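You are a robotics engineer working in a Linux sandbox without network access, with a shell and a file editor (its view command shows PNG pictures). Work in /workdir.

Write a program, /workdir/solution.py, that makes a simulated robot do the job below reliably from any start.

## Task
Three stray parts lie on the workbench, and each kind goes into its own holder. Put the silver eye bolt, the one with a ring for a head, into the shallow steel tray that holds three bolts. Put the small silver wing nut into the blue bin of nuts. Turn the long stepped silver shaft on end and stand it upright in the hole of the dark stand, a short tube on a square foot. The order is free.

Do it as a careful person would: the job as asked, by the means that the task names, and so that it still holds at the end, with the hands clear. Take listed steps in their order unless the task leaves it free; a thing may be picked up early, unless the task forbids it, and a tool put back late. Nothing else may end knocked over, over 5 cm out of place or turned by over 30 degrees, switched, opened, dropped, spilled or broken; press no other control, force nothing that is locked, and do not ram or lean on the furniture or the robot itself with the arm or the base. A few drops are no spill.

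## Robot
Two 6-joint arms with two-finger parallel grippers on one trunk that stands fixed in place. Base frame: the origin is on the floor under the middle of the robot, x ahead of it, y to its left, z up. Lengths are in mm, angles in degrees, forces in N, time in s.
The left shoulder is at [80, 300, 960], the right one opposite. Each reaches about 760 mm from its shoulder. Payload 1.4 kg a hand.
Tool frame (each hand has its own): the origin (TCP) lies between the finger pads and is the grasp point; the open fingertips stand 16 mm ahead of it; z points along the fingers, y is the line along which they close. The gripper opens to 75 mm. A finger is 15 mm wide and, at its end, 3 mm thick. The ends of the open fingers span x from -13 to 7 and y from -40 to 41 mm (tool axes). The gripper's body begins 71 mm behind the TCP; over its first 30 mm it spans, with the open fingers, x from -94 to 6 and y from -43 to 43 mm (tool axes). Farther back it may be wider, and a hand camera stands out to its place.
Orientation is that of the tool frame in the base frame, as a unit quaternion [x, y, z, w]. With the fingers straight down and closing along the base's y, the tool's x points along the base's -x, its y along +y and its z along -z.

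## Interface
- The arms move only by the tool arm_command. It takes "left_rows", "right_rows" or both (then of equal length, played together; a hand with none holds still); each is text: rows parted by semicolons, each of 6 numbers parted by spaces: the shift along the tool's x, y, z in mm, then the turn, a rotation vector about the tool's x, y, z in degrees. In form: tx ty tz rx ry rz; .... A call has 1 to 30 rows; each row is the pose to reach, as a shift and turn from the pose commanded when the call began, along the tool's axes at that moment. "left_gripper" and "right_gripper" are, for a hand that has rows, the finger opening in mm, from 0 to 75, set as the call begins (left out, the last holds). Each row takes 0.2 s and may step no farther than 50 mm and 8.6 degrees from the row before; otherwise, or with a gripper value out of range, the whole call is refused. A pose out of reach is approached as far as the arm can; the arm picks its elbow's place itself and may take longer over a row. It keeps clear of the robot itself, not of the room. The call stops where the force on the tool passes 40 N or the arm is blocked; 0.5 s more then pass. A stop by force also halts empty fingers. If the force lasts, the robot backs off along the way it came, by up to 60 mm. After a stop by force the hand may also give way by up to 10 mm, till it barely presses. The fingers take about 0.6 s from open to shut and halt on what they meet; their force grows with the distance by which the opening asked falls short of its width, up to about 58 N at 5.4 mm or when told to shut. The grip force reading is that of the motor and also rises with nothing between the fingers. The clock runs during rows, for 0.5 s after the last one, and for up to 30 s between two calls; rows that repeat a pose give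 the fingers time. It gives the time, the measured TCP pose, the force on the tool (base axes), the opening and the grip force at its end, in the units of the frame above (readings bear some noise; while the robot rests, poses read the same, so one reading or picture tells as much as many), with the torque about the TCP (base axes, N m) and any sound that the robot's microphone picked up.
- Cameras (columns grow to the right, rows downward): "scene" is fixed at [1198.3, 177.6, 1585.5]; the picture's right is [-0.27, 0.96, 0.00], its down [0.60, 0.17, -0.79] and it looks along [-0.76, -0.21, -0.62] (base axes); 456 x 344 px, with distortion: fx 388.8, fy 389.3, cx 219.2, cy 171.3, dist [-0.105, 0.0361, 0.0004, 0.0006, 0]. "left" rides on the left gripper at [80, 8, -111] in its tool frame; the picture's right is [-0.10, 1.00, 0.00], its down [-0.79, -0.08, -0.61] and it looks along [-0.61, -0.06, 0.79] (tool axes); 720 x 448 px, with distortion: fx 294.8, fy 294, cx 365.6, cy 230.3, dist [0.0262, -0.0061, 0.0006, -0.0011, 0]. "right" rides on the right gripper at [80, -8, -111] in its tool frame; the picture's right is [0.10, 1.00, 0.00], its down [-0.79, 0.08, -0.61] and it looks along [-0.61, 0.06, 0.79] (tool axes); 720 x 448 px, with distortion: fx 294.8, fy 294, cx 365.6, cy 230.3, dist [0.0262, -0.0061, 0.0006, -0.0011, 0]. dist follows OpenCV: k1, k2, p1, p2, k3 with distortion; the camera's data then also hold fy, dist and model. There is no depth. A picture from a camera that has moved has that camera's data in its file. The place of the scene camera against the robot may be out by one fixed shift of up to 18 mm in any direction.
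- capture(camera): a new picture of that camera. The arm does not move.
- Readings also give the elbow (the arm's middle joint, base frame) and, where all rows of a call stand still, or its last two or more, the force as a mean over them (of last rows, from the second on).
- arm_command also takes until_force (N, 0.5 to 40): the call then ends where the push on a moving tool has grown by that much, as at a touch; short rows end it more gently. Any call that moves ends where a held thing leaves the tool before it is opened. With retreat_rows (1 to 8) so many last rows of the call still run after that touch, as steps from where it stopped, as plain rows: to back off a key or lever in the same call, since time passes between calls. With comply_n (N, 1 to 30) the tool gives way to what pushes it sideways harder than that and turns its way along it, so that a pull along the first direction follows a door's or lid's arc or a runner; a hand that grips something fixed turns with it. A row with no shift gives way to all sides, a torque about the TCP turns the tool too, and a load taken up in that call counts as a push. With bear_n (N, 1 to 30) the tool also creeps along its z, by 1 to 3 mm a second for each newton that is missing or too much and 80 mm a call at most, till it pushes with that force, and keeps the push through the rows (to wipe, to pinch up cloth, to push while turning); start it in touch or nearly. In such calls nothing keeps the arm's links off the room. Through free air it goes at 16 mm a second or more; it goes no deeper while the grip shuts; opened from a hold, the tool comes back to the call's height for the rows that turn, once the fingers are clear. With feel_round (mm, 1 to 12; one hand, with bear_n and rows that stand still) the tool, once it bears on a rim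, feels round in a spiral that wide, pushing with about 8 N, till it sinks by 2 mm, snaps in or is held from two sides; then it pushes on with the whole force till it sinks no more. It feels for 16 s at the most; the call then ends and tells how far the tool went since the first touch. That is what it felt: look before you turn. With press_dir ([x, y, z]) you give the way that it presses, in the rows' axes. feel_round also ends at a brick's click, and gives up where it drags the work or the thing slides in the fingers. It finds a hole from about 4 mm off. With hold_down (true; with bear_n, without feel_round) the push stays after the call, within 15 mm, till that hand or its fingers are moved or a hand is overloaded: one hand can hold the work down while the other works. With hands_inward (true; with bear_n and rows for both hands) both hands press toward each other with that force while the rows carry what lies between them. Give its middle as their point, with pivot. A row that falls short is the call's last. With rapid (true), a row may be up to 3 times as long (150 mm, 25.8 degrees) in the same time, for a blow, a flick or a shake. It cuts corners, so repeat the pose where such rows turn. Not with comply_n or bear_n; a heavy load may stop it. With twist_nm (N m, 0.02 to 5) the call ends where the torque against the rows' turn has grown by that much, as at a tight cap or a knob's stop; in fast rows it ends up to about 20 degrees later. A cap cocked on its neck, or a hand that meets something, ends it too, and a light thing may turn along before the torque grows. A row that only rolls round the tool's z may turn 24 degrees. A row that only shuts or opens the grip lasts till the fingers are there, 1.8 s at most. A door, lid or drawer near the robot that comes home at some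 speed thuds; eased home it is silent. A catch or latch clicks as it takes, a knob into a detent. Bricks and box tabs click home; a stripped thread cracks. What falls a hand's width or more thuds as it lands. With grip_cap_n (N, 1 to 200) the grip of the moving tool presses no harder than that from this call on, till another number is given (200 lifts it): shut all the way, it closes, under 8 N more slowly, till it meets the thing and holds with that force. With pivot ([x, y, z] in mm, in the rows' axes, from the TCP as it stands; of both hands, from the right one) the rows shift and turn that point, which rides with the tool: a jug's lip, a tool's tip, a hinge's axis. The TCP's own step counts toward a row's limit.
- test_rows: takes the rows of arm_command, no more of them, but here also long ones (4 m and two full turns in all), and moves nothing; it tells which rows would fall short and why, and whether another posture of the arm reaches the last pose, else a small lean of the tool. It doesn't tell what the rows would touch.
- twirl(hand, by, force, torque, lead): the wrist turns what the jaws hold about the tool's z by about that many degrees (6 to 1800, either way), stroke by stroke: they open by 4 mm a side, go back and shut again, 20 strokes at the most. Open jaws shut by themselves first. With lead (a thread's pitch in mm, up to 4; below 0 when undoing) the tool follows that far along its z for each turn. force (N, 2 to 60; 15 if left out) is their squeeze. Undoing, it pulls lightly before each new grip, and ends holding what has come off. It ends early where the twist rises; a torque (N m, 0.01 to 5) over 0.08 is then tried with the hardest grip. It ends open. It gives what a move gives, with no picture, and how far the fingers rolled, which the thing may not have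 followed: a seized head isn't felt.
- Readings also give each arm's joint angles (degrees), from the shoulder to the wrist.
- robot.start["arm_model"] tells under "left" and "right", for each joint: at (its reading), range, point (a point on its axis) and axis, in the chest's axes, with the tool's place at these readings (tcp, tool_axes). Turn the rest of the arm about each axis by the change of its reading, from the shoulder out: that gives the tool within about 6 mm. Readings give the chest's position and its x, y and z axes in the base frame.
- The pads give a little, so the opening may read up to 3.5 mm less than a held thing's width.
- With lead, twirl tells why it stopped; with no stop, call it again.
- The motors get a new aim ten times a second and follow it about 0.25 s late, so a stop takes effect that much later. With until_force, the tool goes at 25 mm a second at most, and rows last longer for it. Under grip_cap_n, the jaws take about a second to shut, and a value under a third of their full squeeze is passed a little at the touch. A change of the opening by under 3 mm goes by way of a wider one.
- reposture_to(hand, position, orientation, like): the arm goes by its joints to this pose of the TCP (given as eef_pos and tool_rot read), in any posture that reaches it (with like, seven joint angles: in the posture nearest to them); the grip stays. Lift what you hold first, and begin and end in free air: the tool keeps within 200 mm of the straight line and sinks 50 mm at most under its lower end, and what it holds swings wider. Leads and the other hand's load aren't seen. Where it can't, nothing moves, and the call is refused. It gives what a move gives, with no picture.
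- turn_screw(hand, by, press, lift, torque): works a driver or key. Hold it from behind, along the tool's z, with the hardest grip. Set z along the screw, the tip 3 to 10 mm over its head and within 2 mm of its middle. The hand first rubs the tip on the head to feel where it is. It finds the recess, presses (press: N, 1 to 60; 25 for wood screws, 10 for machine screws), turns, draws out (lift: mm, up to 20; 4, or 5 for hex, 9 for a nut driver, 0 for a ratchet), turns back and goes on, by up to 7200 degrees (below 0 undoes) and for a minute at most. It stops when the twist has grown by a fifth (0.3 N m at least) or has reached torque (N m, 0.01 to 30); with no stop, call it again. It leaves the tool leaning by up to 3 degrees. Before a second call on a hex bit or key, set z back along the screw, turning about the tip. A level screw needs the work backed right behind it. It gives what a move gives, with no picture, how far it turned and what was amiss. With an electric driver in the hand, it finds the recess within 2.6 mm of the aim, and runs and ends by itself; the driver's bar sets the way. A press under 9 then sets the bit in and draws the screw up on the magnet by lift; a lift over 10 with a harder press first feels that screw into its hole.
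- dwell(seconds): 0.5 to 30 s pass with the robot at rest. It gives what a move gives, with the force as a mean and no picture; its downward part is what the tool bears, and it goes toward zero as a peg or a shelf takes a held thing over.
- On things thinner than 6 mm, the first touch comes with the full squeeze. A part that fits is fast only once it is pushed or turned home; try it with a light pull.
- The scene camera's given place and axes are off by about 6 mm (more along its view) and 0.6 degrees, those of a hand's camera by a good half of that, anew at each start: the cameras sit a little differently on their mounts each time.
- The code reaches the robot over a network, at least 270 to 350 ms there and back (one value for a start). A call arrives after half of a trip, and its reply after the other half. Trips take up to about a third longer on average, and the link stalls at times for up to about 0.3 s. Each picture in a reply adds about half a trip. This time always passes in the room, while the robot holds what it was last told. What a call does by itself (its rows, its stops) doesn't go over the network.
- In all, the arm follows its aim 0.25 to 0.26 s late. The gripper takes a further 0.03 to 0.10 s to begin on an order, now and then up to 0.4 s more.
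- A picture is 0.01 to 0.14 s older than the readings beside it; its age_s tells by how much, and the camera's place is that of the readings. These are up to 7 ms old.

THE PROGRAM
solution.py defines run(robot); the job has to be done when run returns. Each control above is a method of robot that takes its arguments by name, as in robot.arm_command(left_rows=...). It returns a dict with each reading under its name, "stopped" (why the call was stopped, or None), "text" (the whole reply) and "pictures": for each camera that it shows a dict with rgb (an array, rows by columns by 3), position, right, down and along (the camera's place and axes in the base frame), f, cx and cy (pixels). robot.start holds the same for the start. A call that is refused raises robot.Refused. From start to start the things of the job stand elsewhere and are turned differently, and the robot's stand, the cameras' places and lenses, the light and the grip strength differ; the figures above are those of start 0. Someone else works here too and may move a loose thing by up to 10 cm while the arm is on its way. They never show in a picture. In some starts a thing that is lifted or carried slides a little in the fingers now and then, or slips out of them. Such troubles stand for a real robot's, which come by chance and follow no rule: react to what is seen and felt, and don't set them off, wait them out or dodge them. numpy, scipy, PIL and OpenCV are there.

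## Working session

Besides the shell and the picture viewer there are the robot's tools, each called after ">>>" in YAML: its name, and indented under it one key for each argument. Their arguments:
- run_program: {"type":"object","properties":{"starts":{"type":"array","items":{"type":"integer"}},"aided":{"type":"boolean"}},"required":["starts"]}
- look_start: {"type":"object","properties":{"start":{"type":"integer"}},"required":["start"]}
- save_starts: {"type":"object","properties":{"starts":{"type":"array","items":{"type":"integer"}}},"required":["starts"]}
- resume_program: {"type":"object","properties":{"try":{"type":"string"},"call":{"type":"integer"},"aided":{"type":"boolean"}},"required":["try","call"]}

Start 0 reads:
time: 0.0
left_eef_pos: [394.0, 299.4, 890.1]
left_tool_rot: [0.005, 1.0, 0.003, -0.006]
left_wrist_force: [-0.5, 0.5, -0.4]
left_torque: [0.0, 0.03, -0.01]
left_gripper_width: 75.0
left_grasp_force: 0.0
left_joint angles: [0.3, 26.5, 0.0, 92.6, 61.7, 90.4, -0.3]
left_elbow: [199.7, 301.1, 1194.8]
right_eef_pos: [397.8, -302.8, 884.7]
right_tool_rot: [-0.001, 1.0, -0.004, 0.002]
right_wrist_force: [-0.7, -0.8, -0.3]
right_torque: [0.0, 0.01, 0.02]
right_gripper_width: 75.0
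right_grasp_force: 0.2
right_joint angles: [-0.2, 26.7, 0.0, 93.3, 59.8, 90.4, -0.3]
right_elbow: [198.7, -301.4, 1194.8]
chest position: [-0.1, 0.1, 960.1]
chest axes: [[1.0, 0.0, 0.0], [0.0, 1.0, 0.0], [0.0, 0.0, 1.0]]
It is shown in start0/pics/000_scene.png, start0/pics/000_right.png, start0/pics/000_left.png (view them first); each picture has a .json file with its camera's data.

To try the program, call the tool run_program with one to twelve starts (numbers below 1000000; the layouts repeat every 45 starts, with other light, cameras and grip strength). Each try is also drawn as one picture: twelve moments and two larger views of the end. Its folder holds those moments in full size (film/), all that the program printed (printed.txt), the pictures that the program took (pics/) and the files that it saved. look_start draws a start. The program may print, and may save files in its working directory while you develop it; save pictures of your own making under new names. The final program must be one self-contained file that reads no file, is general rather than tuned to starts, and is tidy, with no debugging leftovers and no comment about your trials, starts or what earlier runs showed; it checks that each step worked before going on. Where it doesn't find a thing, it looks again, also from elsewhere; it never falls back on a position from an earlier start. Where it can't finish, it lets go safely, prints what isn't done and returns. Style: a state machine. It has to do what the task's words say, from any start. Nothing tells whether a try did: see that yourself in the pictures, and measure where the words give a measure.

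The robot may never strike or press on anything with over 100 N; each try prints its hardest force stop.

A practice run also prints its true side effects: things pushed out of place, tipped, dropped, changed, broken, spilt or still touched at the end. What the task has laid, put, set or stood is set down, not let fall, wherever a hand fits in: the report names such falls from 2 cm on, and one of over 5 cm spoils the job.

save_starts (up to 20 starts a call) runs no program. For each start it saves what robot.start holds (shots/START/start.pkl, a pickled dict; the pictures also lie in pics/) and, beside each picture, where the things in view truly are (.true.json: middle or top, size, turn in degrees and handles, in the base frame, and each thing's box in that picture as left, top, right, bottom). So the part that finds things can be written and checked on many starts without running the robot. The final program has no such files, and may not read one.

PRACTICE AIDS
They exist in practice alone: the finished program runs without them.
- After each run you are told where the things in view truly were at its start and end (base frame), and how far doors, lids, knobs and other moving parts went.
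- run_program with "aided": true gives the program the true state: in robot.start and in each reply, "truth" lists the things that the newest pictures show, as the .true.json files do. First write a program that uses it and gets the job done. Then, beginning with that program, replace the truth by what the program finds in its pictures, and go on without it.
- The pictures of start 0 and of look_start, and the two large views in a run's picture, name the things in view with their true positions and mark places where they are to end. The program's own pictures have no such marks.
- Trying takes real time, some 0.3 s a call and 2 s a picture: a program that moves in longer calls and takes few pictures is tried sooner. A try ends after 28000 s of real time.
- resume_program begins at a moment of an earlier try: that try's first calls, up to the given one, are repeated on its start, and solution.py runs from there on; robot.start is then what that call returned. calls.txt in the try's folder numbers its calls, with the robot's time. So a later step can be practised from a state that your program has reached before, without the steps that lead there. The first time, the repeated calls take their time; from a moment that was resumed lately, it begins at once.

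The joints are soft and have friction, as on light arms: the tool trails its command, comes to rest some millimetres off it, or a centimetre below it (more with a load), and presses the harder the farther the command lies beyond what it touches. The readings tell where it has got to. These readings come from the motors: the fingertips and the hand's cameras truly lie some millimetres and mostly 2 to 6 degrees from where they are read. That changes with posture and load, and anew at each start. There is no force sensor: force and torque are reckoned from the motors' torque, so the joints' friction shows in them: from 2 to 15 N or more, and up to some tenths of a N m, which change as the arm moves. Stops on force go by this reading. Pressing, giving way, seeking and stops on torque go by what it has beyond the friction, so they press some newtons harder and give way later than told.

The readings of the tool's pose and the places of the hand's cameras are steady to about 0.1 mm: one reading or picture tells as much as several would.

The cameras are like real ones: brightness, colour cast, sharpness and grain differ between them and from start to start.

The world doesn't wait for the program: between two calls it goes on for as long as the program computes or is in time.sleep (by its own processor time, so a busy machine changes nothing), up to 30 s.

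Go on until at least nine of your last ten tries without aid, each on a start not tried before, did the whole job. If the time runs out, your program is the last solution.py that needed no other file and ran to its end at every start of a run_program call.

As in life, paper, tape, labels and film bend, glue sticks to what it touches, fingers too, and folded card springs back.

```bash
cd /workdir; ls -laR . | head -50; cat start0/pics/*.json; nproc; free -g; python3 -c "import cv2, scipy, numpy; print(cv2.__version__, scipy.__version__, numpy.__version__)"; python3 --version; pip list 2>/dev/null
```

```text
.:
total 16
drwxr-xr-x  4 agent agent 4096 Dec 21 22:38 .
drwxr-xr-x 22 root  root  4096 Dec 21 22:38 ..
drwxr-xr-x  2 agent agent 4096 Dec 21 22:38 pics
drwxr-xr-x  3 agent agent 4096 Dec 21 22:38 start0

./pics:
total 8
drwxr-xr-x 2 agent agent 4096 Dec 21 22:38 .
drwxr-xr-x 4 agent agent 4096 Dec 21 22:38 ..

./start0:
total 12
drwxr-xr-x 3 agent agent 4096 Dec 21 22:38 .
drwxr-xr-x 4 agent agent 4096 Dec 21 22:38 ..
drwxr-xr-x 2 agent agent 4096 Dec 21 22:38 pics

./start0/pics:
total 1220
drwxr-xr-x 2 agent agent   4096 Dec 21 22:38 .
drwxr-xr-x 3 agent agent   4096 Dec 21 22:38 ..
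-rw-r--r-- 1 agent agent    275 Jan  1  1970 000_left.json
-rw-r--r-- 1 agent agent 463279 Jan  1  1970 000_left.png
-rw-r--r-- 1 agent agent    275 Jan  1  1970 000_right.json
-rw-r--r-- 1 agent agent 497751 Jan  1  1970 000_right.png
-rw-r--r-- 1 agent agent    274 Jan  1  1970 000_scene.json
-rw-r--r-- 1 agent agent 259363 Jan  1  1970 000_scene.png
{"position": [314.4, 306.9, 1002.1], "right": [0.1093, 0.994, 0.0053], "down": [0.7936, -0.0905, 0.6017], "along": [0.5986, -0.0615, -0.7987], "f": 294.8, "cx": 365.6, "cy": 230.3, "fy": 294.0, "dist": [0.0262, -0.0061, 0.0006, -0.0011, 0], "model": "radial", "age_s": 0.025}{"position": [316.9, -310.4, 995.0], "right": [-0.0976, 0.9953, -0.0065], "down": [0.7849, 0.0809, 0.6143], "along": [0.6119, 0.0548, -0.789], "f": 294.8, "cx": 365.6, "cy": 230.3, "fy": 294.0, "dist": [0.0262, -0.0061, 0.0006, -0.0011, 0], "model": "radial", "age_s": 0.041}{"position": [1198.3, 177.6, 1585.5], "right": [-0.2684, 0.9633, 0.0], "down": [0.5967, 0.1663, -0.7851], "along": [-0.7562, -0.2107, -0.6194], "f": 388.8, "cx": 219.2, "cy": 171.3, "fy": 389.3, "dist": [-0.105, 0.0361, 0.0004, 0.0006, 0], "model": "radial", "age_s": 0.101}2
               total        used        free      shared  buff/cache   available
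Mem:               3           0           3           0           0           3
Swap:              0           0           0
4.12.0 1.16.1 2.3.5
Python 3.13.15
```

View /workdir/start0/pics/000_scene.png

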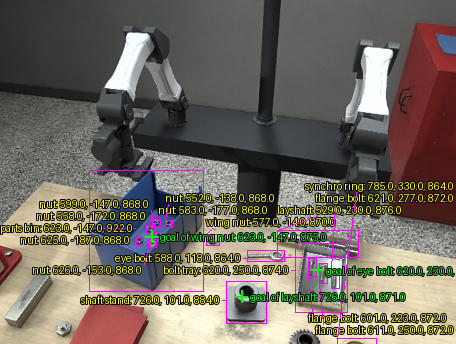

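View /workdir/start0/pics/000_right.png

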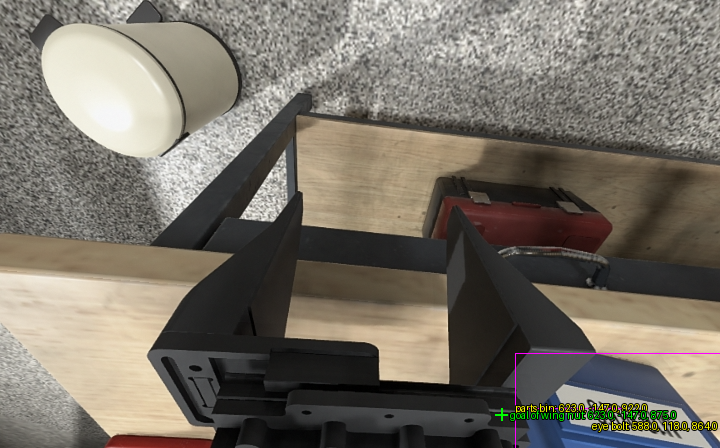

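View /workdir/start0/pics/000_left.png

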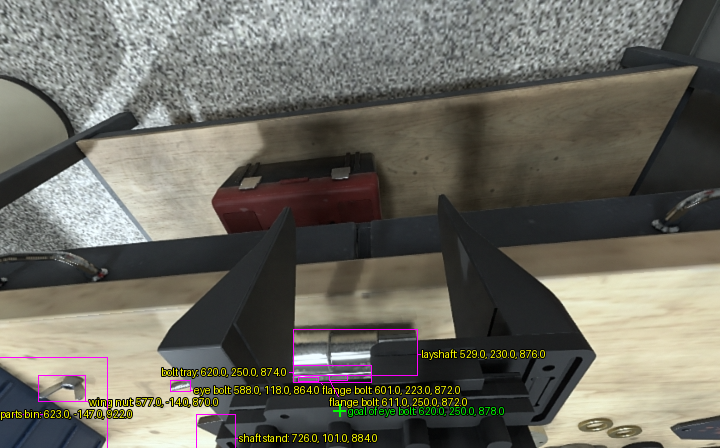

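>>> save_starts:
  starts: [0,1,2,3,4,5,6,7,8,9,10,11,12,13,14,15,16,17,18,19]

```text
shots/0: start.pkl, pics/000_scene.true.json, pics/000_right.true.json, pics/000_left.true.json
shots/1: start.pkl, pics/000_scene.true.json, pics/000_right.true.json, pics/000_left.true.json
shots/2: start.pkl, pics/000_scene.true.json, pics/000_right.true.json, pics/000_left.true.json
shots/3: start.pkl, pics/000_scene.true.json, pics/000_right.true.json, pics/000_left.true.json
shots/4: start.pkl, pics/000_scene.true.json, pics/000_right.true.json, pics/000_left.true.json
shots/5: start.pkl, pics/000_scene.true.json, pics/000_right.true.json, pics/000_left.true.json
shots/6: start.pkl, pics/000_scene.true.json, pics/000_right.true.json, pics/000_left.true.json
shots/7: start.pkl, pics/000_scene.true.json, pics/000_right.true.json, pics/000_left.true.json
shots/8: start.pkl, pics/000_scene.true.json, pics/000_right.true.json, pics/000_left.true.json
shots/9: start.pkl, pics/000_scene.true.json, pics/000_right.true.json, pics/000_left.true.json
shots/10: start.pkl, pics/000_scene.true.json, pics/000_right.true.json, pics/000_left.true.json
shots/11: start.pkl, pics/000_scene.true.json, pics/000_right.true.json, pics/000_left.true.json
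shots/12: start.pkl, pics/000_scene.true.json, pics/000_right.true.json, pics/000_left.true.json
shots/13: start.pkl, pics/000_scene.true.json, pics/000_right.true.json, pics/000_left.true.json
shots/14: start.pkl, pics/000_scene.true.json, pics/000_right.true.json, pics/000_left.true.json
shots/15: start.pkl, pics/000_scene.true.json, pics/000_right.true.json, pics/000_left.true.json
shots/16: start.pkl, pics/000_scene.true.json, pics/000_right.true.json, pics/000_left.true.json
shots/17: start.pkl, pics/000_scene.true.json, pics/000_right.true.json, pics/000_left.true.json
shots/18: start.pkl, pics/000_scene.true.json, pics/000_right.true.json, pics/000_left.true.json
shots/19: start.pkl, pics/000_scene.true.json, pics/000_right.true.json, pics/000_left.true.json
```

```bash
cd /workdir; ls -R shots | head -40; ls pics | head; cat shots/0/pics/*scene.true.json
```

```text
shots:
0
1
10
11
12
13
14
15
16
17
18
19
2
3
4
5
6
7
8
9

shots/0:
pics
start.pkl

shots/0/pics:
000_left.json
000_left.png
000_left.true.json
000_right.json
000_right.png
000_right.true.json
000_scene.json
000_scene.png
000_scene.true.json

shots/1:
pics
start.pkl
{"time_s": 0.0, "things": [{"name": "eye bolt", "centre": [588.0, 118.0, 864.0], "size": [85.0, 32.0, 8.0], "yaw": -73.0, "tilt": 0, "foot_top_z": [860.0, 868.0], "box": [247, 250, 284, 261]}, {"name": "bolt tray", "centre": [620.0, 250.0, 874.0], "size": [150.0, 100.0, 28.0], "yaw": 0.0, "tilt": 0, "foot_top_z": [860.0, 888.0], "box": [295, 243, 347, 312]}, {"name": "wing nut", "centre": [577.0, -14.0, 870.0], "size": [38.0, 12.0, 19.0], "yaw": 73.0, "tilt": 0, "foot_top_z": [860.0, 879.0], "box": [206, 234, 219, 245]}, {"name": "parts bin", "centre": [623.0, -147.0, 922.0], "size": [150.0, 235.0, 125.0], "yaw": -101.0, "tilt": 0, "foot_top_z":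 [860.0, 985.0], "handles": [[510.0, -126.0, 925.0]], "box": [89, 170, 203, 291]}, {"name": "layshaft", "centre": [529.0, 230.0, 876.0], "size": [32.0, 32.0, 190.0], "yaw": -94.0, "tilt": 90, "foot_top_z": [860.0, 892.0], "box": [277, 230, 358, 257]}, {"name": "shaft stand", "centre": [726.0, 101.0, 884.0], "size": [80.0, 80.0, 48.0], "yaw": -78.0, "tilt": 0, "foot_top_z": [860.0, 908.0], "box": [226, 281, 266, 323]}, {"name": "nut", "centre": [558.0, -172.0, 868.0], "size": [20.0, 17.0, 8.0], "yaw": -55.0, "tilt": 0, "foot_top_z": [864.0, 872.0], "box": [152, 219, 160, 226]}, {"name": "flange bolt", "centre": [601.0, 223.0, 872.0], "size": [40.0, 16.0, 19.0], "yaw": 0.0, "tilt": 8, "foot_top_z": [860.0, 884.0], "box": [308, 258, 316, 276]}, {"name": "flange bolt", "centre": [611.0, 250.0, 872.0], "size": [40.0, 16.0, 19.0], "yaw": 0.0, "tilt": 8, "foot_top_z": [860.0, 884.0], "box": [319, 263, 327, 283]}, {"name": "nut", "centre": [583.0, -177.0, 868.0], "size": [20.0, 17.0, 8.0], "yaw": 14.0, "tilt": 0, "foot_top_z": [864.0, 872.0], "box": [146, 225, 154, 233]}, {"name": "flange bolt", "centre": [621.0, 277.0, 872.0], "size": [40.0, 16.0, 19.0], "yaw": 0.0, "tilt": 8, "foot_top_z": [860.0, 884.0], "box": [331, 269, 339, 288]}, {"name": "nut", "centre": [552.0, -138.0, 868.0], "size": [20.0, 17.0, 8.0], "yaw": -78.0, "tilt": 0, "foot_top_z": [864.0, 872.0], "box": [165, 220, 172, 227]}, {"name": "nut", "centre": [599.0, -147.0, 868.0], "size": [20.0, 17.0, 8.0], "yaw": -9.0, "tilt": 0, "foot_top_z": [864.0, 872.0], "box": [155, 232, 163, 239]}, {"name": "nut", "centre": [625.0, -187.0, 868.0], "size": [20.0, 17.0, 8.0], "yaw": 83.0, "tilt": 0, "foot_top_z": [864.0, 872.0], "box": [136, 237, 143, 245]}, {"name": "nut", "centre": [626.0, -153.0, 868.0], "size": [20.0, 17.0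, 8.0], "yaw": 60.0, "tilt": 0, "foot_top_z": [864.0, 872.0], "box": [148, 239, 156, 247]}, {"name": "synchro ring", "centre": [785.0, 330.0, 864.0], "size": [68.0, 71.0, 8.0], "yaw": -90.0, "tilt": 0, "foot_top_z": [860.0, 868.0], "box": [337, 338, 376, 357]}]}
```

>>> save_starts:
  starts: [20,21,22,23,24,25,26,27,28,29,30,31,32,33,34,35,36,37,38,39]

```text
shots/20: start.pkl, pics/000_scene.true.json, pics/000_right.true.json, pics/000_left.true.json
shots/21: start.pkl, pics/000_scene.true.json, pics/000_right.true.json, pics/000_left.true.json
shots/22: start.pkl, pics/000_scene.true.json, pics/000_right.true.json, pics/000_left.true.json
shots/23: start.pkl, pics/000_scene.true.json, pics/000_right.true.json, pics/000_left.true.json
shots/24: start.pkl, pics/000_scene.true.json, pics/000_right.true.json, pics/000_left.true.json
shots/25: start.pkl, pics/000_scene.true.json, pics/000_right.true.json, pics/000_left.true.json
shots/26: start.pkl, pics/000_scene.true.json, pics/000_right.true.json, pics/000_left.true.json
shots/27: start.pkl, pics/000_scene.true.json, pics/000_right.true.json, pics/000_left.true.json
shots/28: start.pkl, pics/000_scene.true.json, pics/000_right.true.json, pics/000_left.true.json
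shots/29: start.pkl, pics/000_scene.true.json, pics/000_right.true.json, pics/000_left.true.json
shots/30: start.pkl, pics/000_scene.true.json, pics/000_right.true.json, pics/000_left.true.json
shots/31: start.pkl, pics/000_scene.true.json, pics/000_right.true.json, pics/000_left.true.json
shots/32: start.pkl, pics/000_scene.true.json, pics/000_right.true.json, pics/000_left.true.json
shots/33: start.pkl, pics/000_scene.true.json, pics/000_right.true.json, pics/000_left.true.json
shots/34: start.pkl, pics/000_scene.true.json, pics/000_right.true.json, pics/000_left.true.json
shots/35: start.pkl, pics/000_scene.true.json, pics/000_right.true.json, pics/000_left.true.json
shots/36: start.pkl, pics/000_scene.true.json, pics/000_right.true.json, pics/000_left.true.json
shots/37: start.pkl, pics/000_scene.true.json, pics/000_right.true.json, pics/000_left.true.json
shots/38: start.pkl, pics/000_scene.true.json, pics/000_right.true.json, pics/000_left.true.json
shots/39: start.pkl, pics/000_scene.true.json, pics/000_right.true.json, pics/000_left.true.json
```

```bash
cd /workdir; cat > view1.py <<'E'
import pickle, json, numpy as np, cv2
s=pickle.load(open('shots/0/start.pkl','rb'))
for k,v in s.items():
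    if k=='pictures':
        for c,p in v.items(): print(c,{a:(b if a!='rgb' else b.shape) for a,b in p.items()})
    else: print(k,repr(v))
ims=[cv2.imread(f'shots/{i}/pics/000_scene.png') for i in range(20)]
for j in range(2):
    rows=[np.hstack(ims[j*9+r*3:j*9+r*3+3]) for r in range(3)]
    cv2.imwrite(f'/tmp/m{j}.png',np.vstack(rows))
E
python3 view1.py
```

```text
stopped None
text 'time: 0.0\nleft_eef_pos: [394.0, 299.4, 890.1]\nleft_tool_rot: [0.005, 1.0, 0.003, -0.006]\nleft_wrist_force: [-0.5, 0.5, -0.4]\nleft_torque: [0.0, 0.03, -0.01]\nleft_gripper_width: 75.0\nleft_grasp_force: 0.0\nleft_joint angles: [0.3, 26.5, 0.0, 92.6, 61.7, 90.4, -0.3]\nleft_elbow: [199.7, 301.1, 1194.8]\nright_eef_pos: [397.8, -302.8, 884.7]\nright_tool_rot: [-0.001, 1.0, -0.004, 0.002]\nright_wrist_force: [-0.7, -0.8, -0.3]\nright_torque: [0.0, 0.01, 0.02]\nright_gripper_width: 75.0\nright_grasp_force: 0.2\nright_joint angles: [-0.2, 26.7, 0.0, 93.3, 59.8, 90.4, -0.3]\nright_elbow: [198.7, -301.4, 1194.8]\nchest position: [-0.1, 0.1, 960.1]\nchest axes: [[1.0, 0.0, 0.0], [0.0, 1.0, 0.0], [0.0, 0.0, 1.0]]'
time 0.0
left_eef_pos [394.0, 299.4, 890.1]
left_tool_rot [0.005, 1.0, 0.003, -0.006]
left_wrist_force [-0.5, 0.5, -0.4]
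left_torque [0.0, 0.03, -0.01]
left_gripper_width 75.0
left_grasp_force 0.0
left_joint angles [0.3, 26.5, 0.0, 92.6, 61.7, 90.4, -0.3]
left_elbow [199.7, 301.1, 1194.8]
right_eef_pos [397.8, -302.8, 884.7]
right_tool_rot [-0.001, 1.0, -0.004, 0.002]
right_wrist_force [-0.7, -0.8, -0.3]
right_torque [0.0, 0.01, 0.02]
right_gripper_width 75.0
right_grasp_force 0.2
right_joint angles [-0.2, 26.7, 0.0, 93.3, 59.8, 90.4, -0.3]
right_elbow [198.7, -301.4, 1194.8]
chest position [-0.1, 0.1, 960.1]
chest axes [[1.0, 0.0, 0.0], [0.0, 1.0, 0.0], [0.0, 0.0, 1.0]]
scene {'position': array([1198.3,  177.6, 1585.5]), 'right': array([-0.2684,  0.9633,  0.    ]), 'down': array([ 0.5967,  0.1663, -0.7851]), 'along': array([-0.7562, -0.2107, -0.6194]), 'f': 388.8, 'cx': 219.2, 'cy': 171.3, 'fy': 389.3, 'dist': array([-0.105 ,  0.0361,  0.0004,  0.0006,  0.    ]), 'model': 'radial', 'age_s': 0.101, 'rgb': (344, 456, 3)}
right {'position': array([ 316.9, -310.4,  995. ]), 'right': array([-0.0976,  0.9953, -0.0065]), 'down': array([0.7849, 0.0809, 0.6143]), 'along': array([ 0.6119,  0.0548, -0.789 ]), 'f': 294.8, 'cx': 365.6, 'cy': 230.3, 'fy': 294.0, 'dist': array([ 0.0262, -0.0061,  0.0006, -0.0011,  0.    ]), 'model': 'radial', 'age_s': 0.041, 'rgb': (448, 720, 3)}
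left {'position': array([ 314.4,  306.9, 1002.1]), 'right': array([0.1093, 0.994 , 0.0053]), 'down': array([ 0.7936, -0.0905,  0.6017]), 'along': array([ 0.5986, -0.0615, -0.7987]), 'f': 294.8, 'cx': 365.6, 'cy': 230.3, 'fy': 294.0, 'dist': array([ 0.0262, -0.0061,  0.0006, -0.0011,  0.    ]), 'model': 'radial', 'age_s': 0.025, 'rgb': (448, 720, 3)}
arm_model {'left': {'at': [0.32, 26.48, 0.0, 92.58, 61.65, 90.36, -0.27], 'range': [[-148.0, 173.0], [-88.0, 118.0], [0.0, 0.0], [2.0, 175.0], [-88.0, 88.0], [2.0, 178.0], [-118.0, 118.0]], 'point': [[60.0, 300.0, -40.9], [80.0, 299.9, 0.0], [80.0, 299.9, 0.0], [197.7, 299.2, 236.3], [441.0, 297.8, 169.7], [479.6, 297.6, 95.2], [439.6, 298.1, 60.4]], 'axis': [[0.0, 0.0, -1.0], [0.0057, 1.0, 0.0], [0.0, 0.0, 0.0], [0.0057, 1.0, 0.0], [0.0057, 1.0, 0.0], [0.9999, -0.0057, -0.0126], [0.0125, -0.0063, 0.9999]], 'slides': [False, False, False, False, False, False, False], 'tcp': [394.0, 299.4, -70.0], 'tool_axes': [[-0.9999, 0.0103, 0.0126], [0.0104, 0.9999, 0.0062], [-0.0125, 0.0063, -0.9999]]}, 'right': {'at': [-0.25, 26.75, 0.0, 93.29, 59.77, 90.38, -0.34], 'range': [[-148.0, 173.0], [-88.0, 118.0], [0.0, 0.0], [2.0, 175.0], [-88.0, 88.0], [2.0, 178.0], [-118.0, 118.0]], 'point': [[60.0, -300.0, -40.9], [80.0, -300.1, 0.0], [80.0, -300.1, 0.0], [198.8, -300.6, 235.7], [440.9, -301.6, 165.0], [480.7, -301.8, 91.2], [441.3, -301.9, 55.7]], 'axis': [[0.0, 0.0, 1.0], [0.0043, 1.0, 0.0], [0.0, 0.0, 0.0], [0.0043, 1.0, 0.0], [0.0043, 1.0, 0.0], [-1.0, 0.0043, -0.0032], [0.0032, -0.0066, -1.0]], 'slides': [False, False, False, False, False, False, False], 'tcp': [397.7, -302.8, -75.4], 'tool_axes': [[-1.0, -0.0016, -0.0032], [-0.0016, 1.0, -0.0066], [0.0032, -0.0066, -1.0]]}}
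```

View /tmp/m0.png

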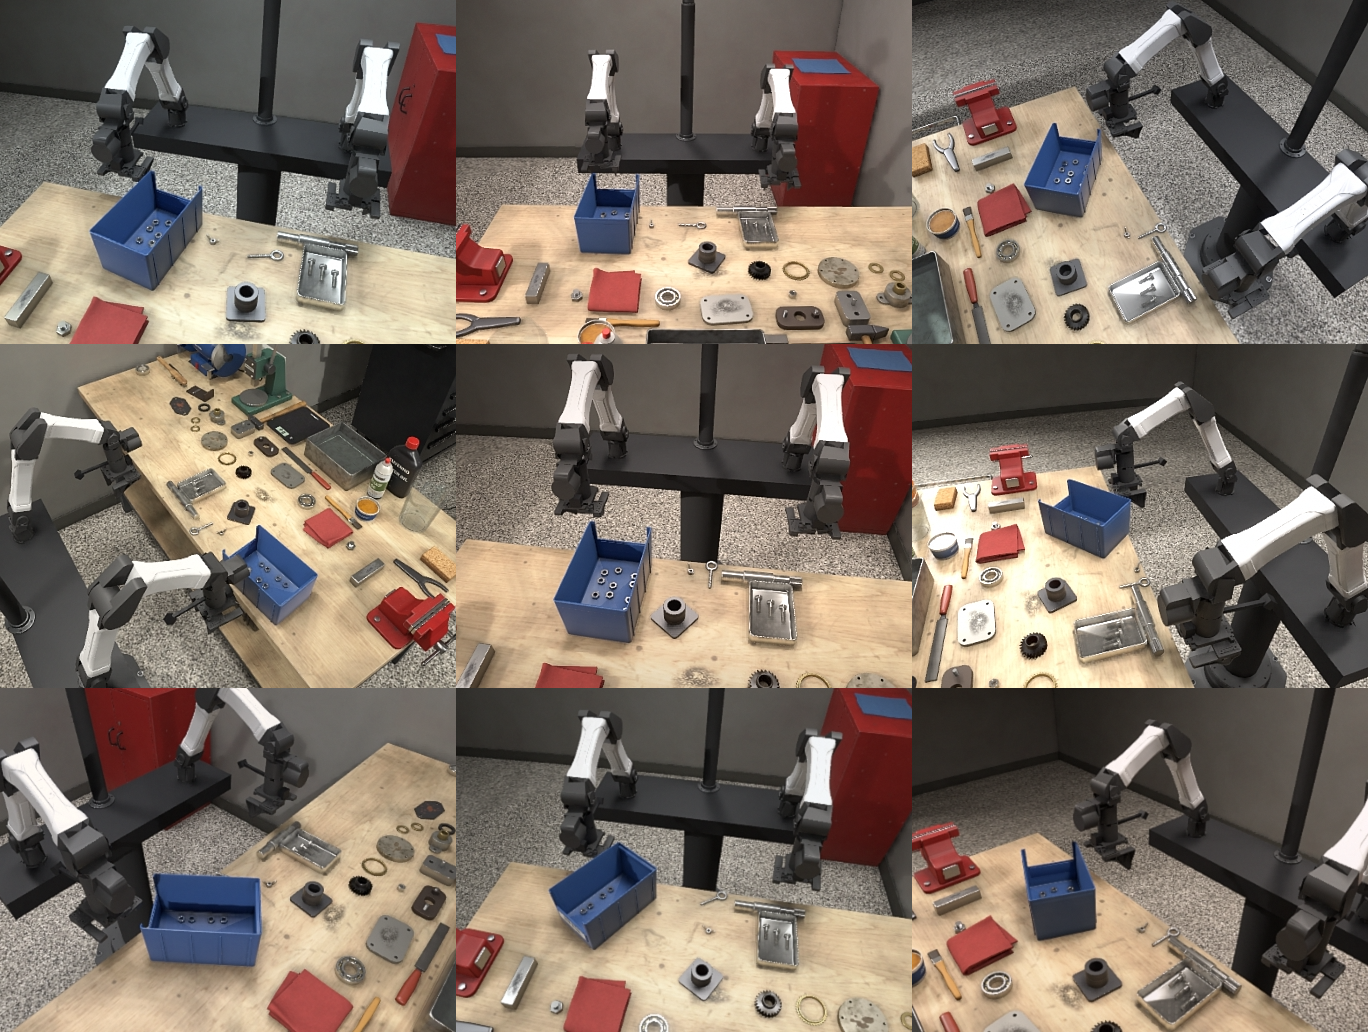

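View /tmp/m1.png

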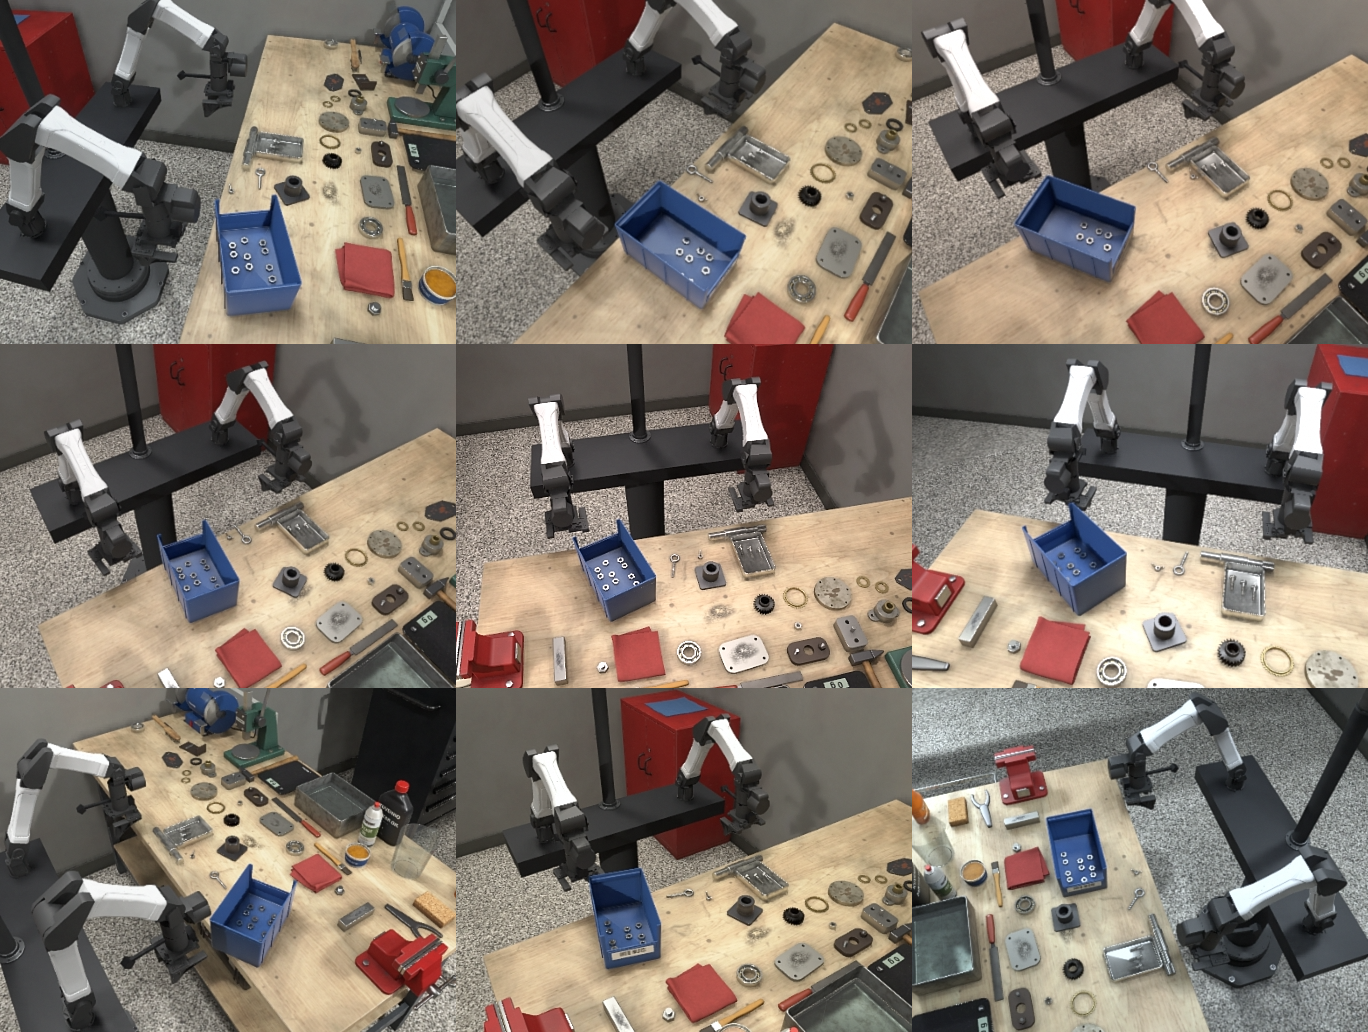

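```bash
cd /workdir; cat > view2.py <<'E'
import pickle, json, numpy as np, cv2, collections
names=collections.Counter()
for i in range(40):
    T={}
    for c in ['scene','left','right']:
        for t in json.load(open(f'shots/{i}/pics/000_{c}.true.json'))['things']:
            T[(t['name'],tuple(t['centre']))]=t
    s=pickle.load(open(f'shots/{i}/start.pkl','rb'))
    o=f'{i:2d} '
    for n in ['eye bolt','bolt tray','wing nut','parts bin','layshaft','shaft stand']:
        for t in T.values():
            if t['name']==n: o+=f"{n[:4]} {t['centre'][0]:.0f},{t['centre'][1]:.0f} y{t['yaw']:.0f}|"
    for t in T.values(): names[(t['name'],tuple(t['size']),tuple(t['foot_top_z']))]+=1
    print(o, s['pictures']['scene']['position'].round())
for k in sorted(names): print(k,names[k])
E
python3 view2.py
```

```text
 0 eye  588,118 y-73|bolt 620,250 y0|wing 577,-14 y73|part 623,-147 y-101|lays 529,230 y-94|shaf 726,101 y-78| [1198.  178. 1586.]
 1 eye  589,9 y-93|bolt 620,200 y0|wing 593,-115 y8|part 605,-234 y-92|lays 529,180 y-94|shaf 742,44 y59| [1616.  -45. 1660.]
 2 eye  520,60 y0|bolt 620,200 y0|wing 586,37 y83|part 658,-201 y-38|lays 529,180 y-94|shaf 772,76 y173| [ 790.  447. 1748.]Traceback (most recent call last):
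  File "/workdir/view2.py", line 13, in <module>
    for t in T.values(): names[(t['name'],tuple(t['size']),tuple(t['foot_top_z']))]+=1
                                                ~^^^^^^^^
KeyError: 'size'
```

```bash
cd /workdir; sed -i "s/tuple(t\['size'\]),tuple(t\['foot_top_z'\])/tuple(t.get('size',())),tuple(t.get('foot_top_z',()))/; s/tuple(t\['centre'\]))\]=t/tuple(t.get('centre',())))]=t/" view2.py; python3 view2.py; cat shots/3/pics/000_scene.true.json
```

```text
 0 eye  588,118 y-73|bolt 620,250 y0|wing 577,-14 y73|part 623,-147 y-101|lays 529,230 y-94|shaf 726,101 y-78| [1198.  178. 1586.]
 1 eye  589,9 y-93|bolt 620,200 y0|wing 593,-115 y8|part 605,-234 y-92|lays 529,180 y-94|shaf 742,44 y59| [1616.  -45. 1660.]
 2 eye  520,60 y0|bolt 620,200 y0|wing 586,37 y83|part 658,-201 y-38|lays 529,180 y-94|shaf 772,76 y173| [ 790.  447. 1748.]
 3 eye  573,-5 y-4|bolt 670,150 y0|wing 617,-59 y-7|part 618,-296 y-173|lays 579,130 y-94|shaf 721,-25 y-143| [ 133. -771. 1989.]
 4 eye  570,60 y0|bolt 670,200 y0|wing 568,10 y-155|part 664,-163 y-91|lays 579,180 y-94|shaf 703,-12 y-127| [1180.   62. 1607.]
 5 eye  520,60 y0|bolt 620,200 y0|wing 499,11 y54|part 604,-188 y43|lays 529,180 y-94|shaf 723,46 y-71| [ 696.  653. 1543.]
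 6 eye  519,22 y-166|bolt 620,250 y0|wing 610,74 y-139|part 599,-153 y-51|lays 529,230 y-94|shaf 719,104 y-96| [ 947. -493. 1573.]
 7 eye  512,78 y-53|bolt 620,250 y0|wing 620,75 y-111|part 595,-201 y58|lays 529,230 y-94|shaf 754,73 y151| [1131.   81. 1650.]
 8 eye  520,10 y0|bolt 620,150 y0|wing 545,-46 y176|part 647,-254 y-23|lays 529,130 y-94|shaf 722,11 y-97| [1041.  492. 1513.]
 9 eye  629,10 y-84|bolt 670,150 y0|wing 555,-58 y-59|part 648,-285 y-161|lays 579,130 y-94|shaf 725,-23 y-58| [ 672. -724. 1630.]
10 eye  520,60 y0|bolt 620,200 y0|wing 572,-2 y-3|part 627,-162 y91|lays 529,180 y-94|shaf 703,65 y97| [ 855. -446. 1664.]
11 eye  520,60 y0|bolt 620,200 y0|wing 588,131 y-179|part 581,-230 y123|lays 529,180 y-94|shaf 790,76 y165| [1000. -376. 1714.]
12 eye  519,87 y178|bolt 620,250 y0|wing 508,46 y12|part 600,-124 y-99|lays 529,230 y-94|shaf 744,100 y26| [1233. -449. 1911.]
13 eye  606,8 y-17|bolt 620,250 y0|wing 590,94 y-13|part 628,-168 y-72|lays 529,230 y-94|shaf 666,106 y90| [1358. -150. 1939.]
14 eye  558,41 y169|bolt 620,200 y0|wing 590,-19 y-98|part 649,-219 y-37|lays 529,180 y-94|shaf 769,29 y-58| [1220.   71. 1631.]
15 eye  595,-93 y-90|bolt 620,150 y0|wing 578,46 y41|part 580,-300 y119|lays 529,130 y-94|shaf 708,1 y-159| [  97. -880. 1872.]
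16 eye  589,-45 y-105|bolt 670,200 y0|wing 647,19 y-5|part 647,-255 y75|lays 579,180 y-94|shaf 750,75 y-69| [1427. -569. 1737.]
17 eye  557,63 y44|bolt 620,250 y0|wing 526,-29 y-30|part 696,-117 y178|lays 529,230 y-94|shaf 778,63 y-92| [ 743.  666. 2053.]
18 eye  608,29 y-44|bolt 620,200 y0|wing 614,104 y101|part 594,-153 y99|lays 529,180 y-94|shaf 763,78 y-111| [1229.  101. 1636.]
19 eye  594,120 y-73|bolt 620,250 y0|wing 662,37 y19|part 621,-214 y116|lays 529,230 y-94|shaf 760,-27 y167| [ 530. -514. 1748.]
20 eye  520,110 y0|bolt 620,250 y0|wing 524,10 y179|part 603,-206 y137|lays 529,230 y-94|shaf 655,87 y-93| [1137.  151. 1630.]
21 eye  520,60 y0|bolt 620,200 y0|wing 617,72 y-82|part 588,-254 y-104|lays 529,180 y-94|shaf 787,75 y-86| [1031.  104. 1764.]
22 eye  590,64 y-16|bolt 670,250 y0|wing 690,60 y-17|part 669,-104 y-76|lays 579,230 y-94|shaf 718,140 y-82| [1253. -140. 1544.]
23 eye  586,0 y-149|bolt 670,200 y0|wing 641,104 y29|part 669,-151 y-84|lays 579,180 y-94|shaf 744,27 y-151| [1140.  334. 1594.]
24 eye  646,45 y-42|bolt 620,200 y0|wing 519,21 y122|part 649,-140 y104|lays 529,180 y-94|shaf 757,91 y167| [ 712.  858. 1861.]
25 eye  634,29 y-59|bolt 620,200 y0|wing 549,6 y150|part 585,-180 y-3|lays 529,180 y-94|shaf 744,40 y-40| [1107. -241. 1642.]
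26 eye  570,60 y0|bolt 670,200 y0|wing 566,-5 y176|part 735,-139 y-174|lays 579,180 y-94|shaf 701,70 y-129| [ 902.  405. 1727.]
27 eye  570,60 y0|bolt 670,200 y0|wing 555,-4 y-146|part 687,-212 y-178|lays 579,180 y-94|shaf 679,75 y115| [ 350. -460. 1768.]
28 eye  520,110 y0|bolt 620,250 y0|wing 604,33 y-146|part 659,-187 y78|lays 529,230 y-94|shaf 802,140 y78| [ 700.  658. 1596.]
29 eye  570,60 y0|bolt 670,200 y0|wing 618,-25 y-102|part 705,-212 y-111|lays 579,180 y-94|shaf 709,35 y154| [1616.  148. 1664.]
30 eye  570,110 y0|bolt 670,250 y0|wing 659,109 y63|part 632,-61 y81|lays 579,230 y-94|shaf 750,94 y107| [ 494.  725. 2032.]
31 eye  494,54 y-87|bolt 620,250 y0|wing 575,65 y-28|part 643,-162 y149|lays 529,230 y-94|shaf 781,99 y-83| [ 858.  587. 1590.]
32 eye  520,60 y0|bolt 620,200 y0|wing 508,0 y-176|part 577,-146 y-67|lays 529,180 y-94|shaf 801,71 y-157| [  96. -527. 1601.]
33 eye  521,18 y88|bolt 620,200 y0|wing 577,11 y-140|part 654,-199 y-133|lays 529,180 y-94|shaf 728,42 y-107| [1065. -279. 1696.]
34 eye  588,14 y126|bolt 620,200 y0|wing 523,-1 y94|part 572,-222 y26|lays 529,180 y-94|shaf 728,64 y-71| [ 687.  531. 1682.]
35 eye  520,110 y0|bolt 620,250 y0|wing 608,70 y-107|part 636,-129 y-87|lays 529,230 y-94|shaf 753,120 y-144| [1076.  -72. 1707.]
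36 eye  586,70 y-85|bolt 620,250 y0|wing 509,108 y-25|part 592,-159 y-133|lays 529,230 y-94|shaf 710,91 y-146| [ 786.  634. 1548.]
37 eye  524,-71 y-156|bolt 620,200 y0|wing 574,66 y68|part 673,-148 y-1|lays 529,180 y-94|shaf 742,36 y159| [ 878. -345. 1749.]
38 eye  520,60 y0|bolt 620,200 y0|wing 541,-12 y-99|part 651,-190 y71|lays 529,180 y-94|shaf 630,83 y-84| [ 435. -530. 1732.]
39 eye  594,72 y-100|bolt 620,200 y0|wing 499,15 y58|part 661,-198 y-1|lays 529,180 y-94|shaf 738,54 y176| [ 920.  264. 1749.]
('bolt tray', (150.0, 100.0, 28.0), (860.0, 888.0)) 40
('eye bolt', (85.0, 32.0, 8.0), (860.0, 868.0)) 40
('flange bolt', (40.0, 16.0, 19.0), (860.0, 884.0)) 118
('idler gear', (56.0, 59.0, 28.0), (860.0, 888.0)) 12
('layshaft', (32.0, 32.0, 190.0), (860.0, 892.0)) 40
('nut', (20.0, 17.0, 8.0), (864.0, 872.0)) 206
('parts bin', (150.0, 235.0, 125.0), (860.0, 985.0)) 40
('right workbench drawer', (), ()) 12
('round pump cover', (106.0, 105.0, 14.0), (860.0, 874.0)) 5
('shaft stand', (80.0, 80.0, 48.0), (860.0, 908.0)) 40
('synchro ring', (68.0, 71.0, 8.0), (860.0, 868.0)) 22
('thrust washer', (39.0, 41.0, 4.0), (860.0, 864.0)) 5
('wing nut', (38.0, 12.0, 19.0), (860.0, 879.0)) 40
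{"time_s": 0.0, "things": [{"name": "eye bolt", "centre": [573.0, -5.0, 864.0], "size": [85.0, 32.0, 8.0], "yaw": -4.0, "tilt": 0, "foot_top_z": [860.0, 868.0], "box": [189, 178, 213, 192]}, {"name": "bolt tray", "centre": [670.0, 150.0, 874.0], "size": [150.0, 100.0, 28.0], "yaw": 0.0, "tilt": 0, "foot_top_z": [860.0, 888.0], "box": [177, 124, 225, 161]}, {"name": "wing nut", "centre": [617.0, -59.0, 870.0], "size": [38.0, 12.0, 19.0], "yaw": -7.0, "tilt": 0, "foot_top_z": [860.0, 879.0], "box": [217, 185, 227, 192]}, {"name": "parts bin", "centre": [618.0, -296.0, 922.0], "size": [150.0, 235.0, 125.0], "yaw": -173.0, "tilt": 0, "foot_top_z": [860.0, 985.0], "handles": [[604.0, -182.0, 925.0]], "box": [222, 181, 318, 282]}, {"name": "layshaft", "centre": [579.0, 130.0, 876.0], "size": [32.0, 32.0, 190.0], "yaw": -94.0, "tilt": 90, "foot_top_z": [860.0, 892.0], "box": [167, 137, 200, 176]}, {"name": "shaft stand", "centre": [721.0, -25.0, 884.0], "size": [80.0, 80.0, 48.0], "yaw": -143.0, "tilt": 0, "foot_top_z": [860.0, 908.0], "box": [227, 155, 255, 181]}, {"name": "nut", "centre": [610.0, -273.0, 868.0], "size": [20.0, 17.0, 8.0], "yaw": -81.0, "tilt": 0, "foot_top_z": [864.0, 872.0], "box": [256, 233, 262, 240]}, {"name": "nut", "centre": [614.0, -300.0, 868.0], "size": [20.0, 17.0, 8.0], "yaw": -12.0, "tilt": 0, "foot_top_z": [864.0, 872.0], "box": [262, 239, 268, 246]}, {"name": "nut", "centre": [655.0, -257.0, 868.0], "size": [20.0, 17.0, 8.0], "yaw": -104.0, "tilt": 0, "foot_top_z": [864.0, 872.0], "box": [264, 222, 271, 228]}, {"name": "nut", "centre": [650.0, -232.0, 868.0], "size": [20.0, 17.0, 8.0], "yaw": -173.0, "tilt": 0, "foot_top_z": [864.0, 872.0], "box": [259, 217, 265, 224]}, {"name": "nut", "centre": [662.0, -302.0, 868.0], "size": [20.0, 17.0, 8.0],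 "yaw": -35.0, "tilt": 0, "foot_top_z": [864.0, 872.0], "box": [275, 232, 281, 238]}, {"name": "nut", "centre": [667.0, -331.0, 868.0], "size": [20.0, 17.0, 8.0], "yaw": 34.0, "tilt": 0, "foot_top_z": [864.0, 872.0], "box": [282, 238, 289, 244]}, {"name": "flange bolt", "centre": [671.0, 177.0, 872.0], "size": [40.0, 16.0, 19.0], "yaw": 0.0, "tilt": 8, "foot_top_z": [860.0, 884.0], "box": [192, 135, 203, 142]}, {"name": "flange bolt", "centre": [661.0, 150.0, 872.0], "size": [40.0, 16.0, 19.0], "yaw": 0.0, "tilt": 8, "foot_top_z": [860.0, 884.0], "box": [194, 141, 205, 148]}, {"name": "flange bolt", "centre": [651.0, 123.0, 872.0], "size": [40.0, 16.0, 19.0], "yaw": 0.0, "tilt": 8, "foot_top_z": [860.0, 884.0], "box": [195, 147, 207, 153]}, {"name": "right workbench drawer", "centre": [787.0, -199.0, 735.0], "handles": [[546.0, -199.0, 758.0]], "moves": "slides", "axis": [-1.0, 0.0, 0.0], "now": 0.0, "shut_open": [0.0, 565.0]}]}
```

```bash
mkdir -p /workdir/dev; cd /workdir; cat > dev/kin.py <<'E'
import numpy as np
from scipy.spatial.transform import Rotation as Rot
from scipy.optimize import least_squares
J=[0,1,3,4,5,6]
def rv(v): return Rot.from_rotvec(v).as_matrix()
class Arm:
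    def __init__(s,start,side):
        m=start['arm_model'][side]; c=np.array(start['chest position'])
        s.at=np.array(m['at'])[J]; s.rng=np.array(m['range'])[J]
        s.pt=np.array(m['point'])[J]+c; s.ax=np.array(m['axis'])[J]; s.ax/=np.linalg.norm(s.ax,axis=1)[:,None]
        s.tcp=np.array(m['tcp'])+c; s.R=Rot.from_matrix(np.array(m['tool_axes']).T).as_matrix()
    def fk(s,q):
        R=np.eye(3);t=np.zeros(3)
        for i in range(6):
            Ri=rv(s.ax[i]*np.radians(q[i]-s.at[i]))
            t=t+R@(s.pt[i]-Ri@s.pt[i]); R=R@Ri
        return R@s.tcp+t,R@s.R
    def ik(s,p,R,q0=None):
        q0=s.at if q0 is None else q0
        def f(q):
            a,B=s.fk(q); return np.r_[a-p,200*Rot.from_matrix(B@R.T).as_rotvec()]
        r=least_squares(f,np.clip(q0,s.rng[:,0]+.01,s.rng[:,1]-.01),bounds=(s.rng[:,0],s.rng[:,1]))
        return r.x,np.linalg.norm(r.fun)
DOWN=np.diag([-1.,1,-1])
def tool(az,tilt,roll):
    return rv([0,0,np.radians(az)])@rv([0,-np.radians(tilt),0])@DOWN@rv([0,0,np.radians(roll)])
E
cat > /tmp/t.py <<'E'
import sys,pickle; sys.path.insert(0,'dev')
from kin import *
np.set_printoptions(precision=1,suppress=True)
for i in range(6):
    s=pickle.load(open(f'shots/{i}/start.pkl','rb'))
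    print(s['left_eef_pos'],s['left_joint angles'],s['right_eef_pos'],s['chest position'],[ (c,p['f'],p['cx'],p['cy'],p['rgb'].shape) for c,p in s['pictures'].items()])
s=pickle.load(open(f'shots/0/start.pkl','rb'))
A=Arm(s,'left')
for p,az,t,r in [((500,250,1000),-6,0,0),((500,100,1020),-24,10,0),((560,100,1000),-22,20,0),((600,150,980),-15,30,0),((529,230,950),-8,0,90),((529,230,950),-8,0,-90),((726,101,970),-17,90,0),((726,101,970),-17,60,0),((801,71,970),-17,90,0),((801,71,970),-17,80,0),((801,71,970),-17,100,0)]:
    print(p,t,r,*A.ik(np.array(p,float),tool(az,t,r)))
E
python3 /tmp/t.py; python3 - <<'E'
import cv2
a=cv2.imread('/workdir/shots/2/pics/000_scene.png')[0:170,150:330]
b=cv2.imread('/workdir/shots/9/pics/000_scene.png')[100:270,60:240]
c=cv2.imread('/workdir/shots/4/pics/000_scene.png')[50:220,260:440]
d=cv2.imread('/workdir/shots/4/pics/000_scene.png')[170:340,180:360]
import numpy as np
cv2.imwrite('/tmp/a.png',cv2.resize(np.vstack([np.hstack([a,b]),np.hstack([c,d])]),None,fx=3.5,fy=3.5,interpolation=cv2.INTER_CUBIC))
E
```

```text
[394.0, 299.4, 890.1] [0.3, 26.5, 0.0, 92.6, 61.7, 90.4, -0.3] [397.8, -302.8, 884.7] [-0.1, 0.1, 960.1] [('scene', 388.8, 219.2, 171.3, (344, 456, 3)), ('right', 294.8, 365.6, 230.3, (448, 720, 3)), ('left', 294.8, 365.6, 230.3, (448, 720, 3))]
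[397.4, 299.1, 885.2] [0.4, 26.7, 0.0, 93.3, 59.9, 90.4, -0.3] [305.6, -298.4, 884.4] [0.1, -0.0, 959.8] [('scene', 431.3, 219.2, 171.3, (344, 456, 3)), ('right', 294.8, 365.6, 230.3, (448, 720, 3)), ('left', 294.8, 365.6, 230.3, (448, 720, 3))]
[397.5, 299.6, 885.0] [0.3, 26.7, 0.0, 93.3, 59.9, 90.3, -0.3] [397.0, -300.5, 884.5] [-0.1, -0.0, 960.0] [('scene', 358.6, 219.2, 171.3, (344, 456, 3)), ('right', 294.8, 365.6, 230.3, (448, 720, 3)), ('left', 294.8, 365.6, 230.3, (448, 720, 3))]
[393.3, 299.1, 887.8] [0.3, 26.7, 0.0, 92.8, 61.5, 90.3, -0.3] [396.4, -300.0, 886.5] [0.0, -0.1, 960.0] [('scene', 431.3, 219.2, 171.3, (344, 456, 3)), ('right', 294.8, 365.6, 230.3, (448, 720, 3)), ('left', 294.8, 365.6, 230.3, (448, 720, 3))]
[396.9, 301.5, 884.8] [0.0, 26.7, 0.0, 93.3, 60.0, 90.4, -0.2] [396.0, -298.1, 884.0] [-0.1, -0.1, 960.1] [('scene', 392.0, 219.2, 171.3, (344, 456, 3)), ('right', 294.8, 365.6, 230.3, (448, 720, 3)), ('left', 294.8, 365.6, 230.3, (448, 720, 3))]
[398.4, 300.0, 886.0] [0.3, 26.6, 0.0, 93.1, 59.9, 90.4, -0.2] [398.7, -300.3, 884.4] [-0.1, 0.0, 960.1] [('scene', 341.2, 219.2, 171.3, (344, 456, 3)), ('right', 294.8, 365.6, 230.3, (448, 720, 3)), ('left', 294.8, 365.6, 230.3, (448, 720, 3))]
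(500, 250, 1000) 0 0 [ 6.4 44.4 40.3 88.  90.   0.5] 31.314363254327983
(500, 100, 1020) 10 0 [24.4 49.6 25.7 88.  90.1  0.4] 29.409301310299362
(560, 100, 1000) 20 0 [21.8 58.8 13.7 82.  89.9 -0.2] 24.79405282381818
(600, 150, 980) 30 0 [15.6 61.3 13.7 74.1 90.3  0.5] 3.830862181209151
(529, 230, 950) 0 90 [ 13.8  49.9  40.5  88.   90.1 -84.3] 6.400810154474343
(529, 230, 950) 0 -90 [ 3.2 49.8 40.7 88.  89.9 85.3] 6.085744126473514
(726, 101, 970) 90 0 [ 16.5  51.8  77.6 -39.4  89.5  -0. ] 2.5570848412930793e-13
(726, 101, 970) 60 0 [16.6 71.1 13.7 35.  89.6 -0.2] 0.676899151136545
(801, 71, 970) 90 0 [17.2 84.1 13.7 -8.  90.2 -0. ] 1.8858304782878237
(801, 71, 970) 80 0 [17.2 80.7 13.8  3.2 90.2  0. ] 16.32206900804202
(801, 71, 970) 100 0 [ 17.2  81.2  29.2 -30.4  90.2  -0. ] 1.1849000084340346e-13
```

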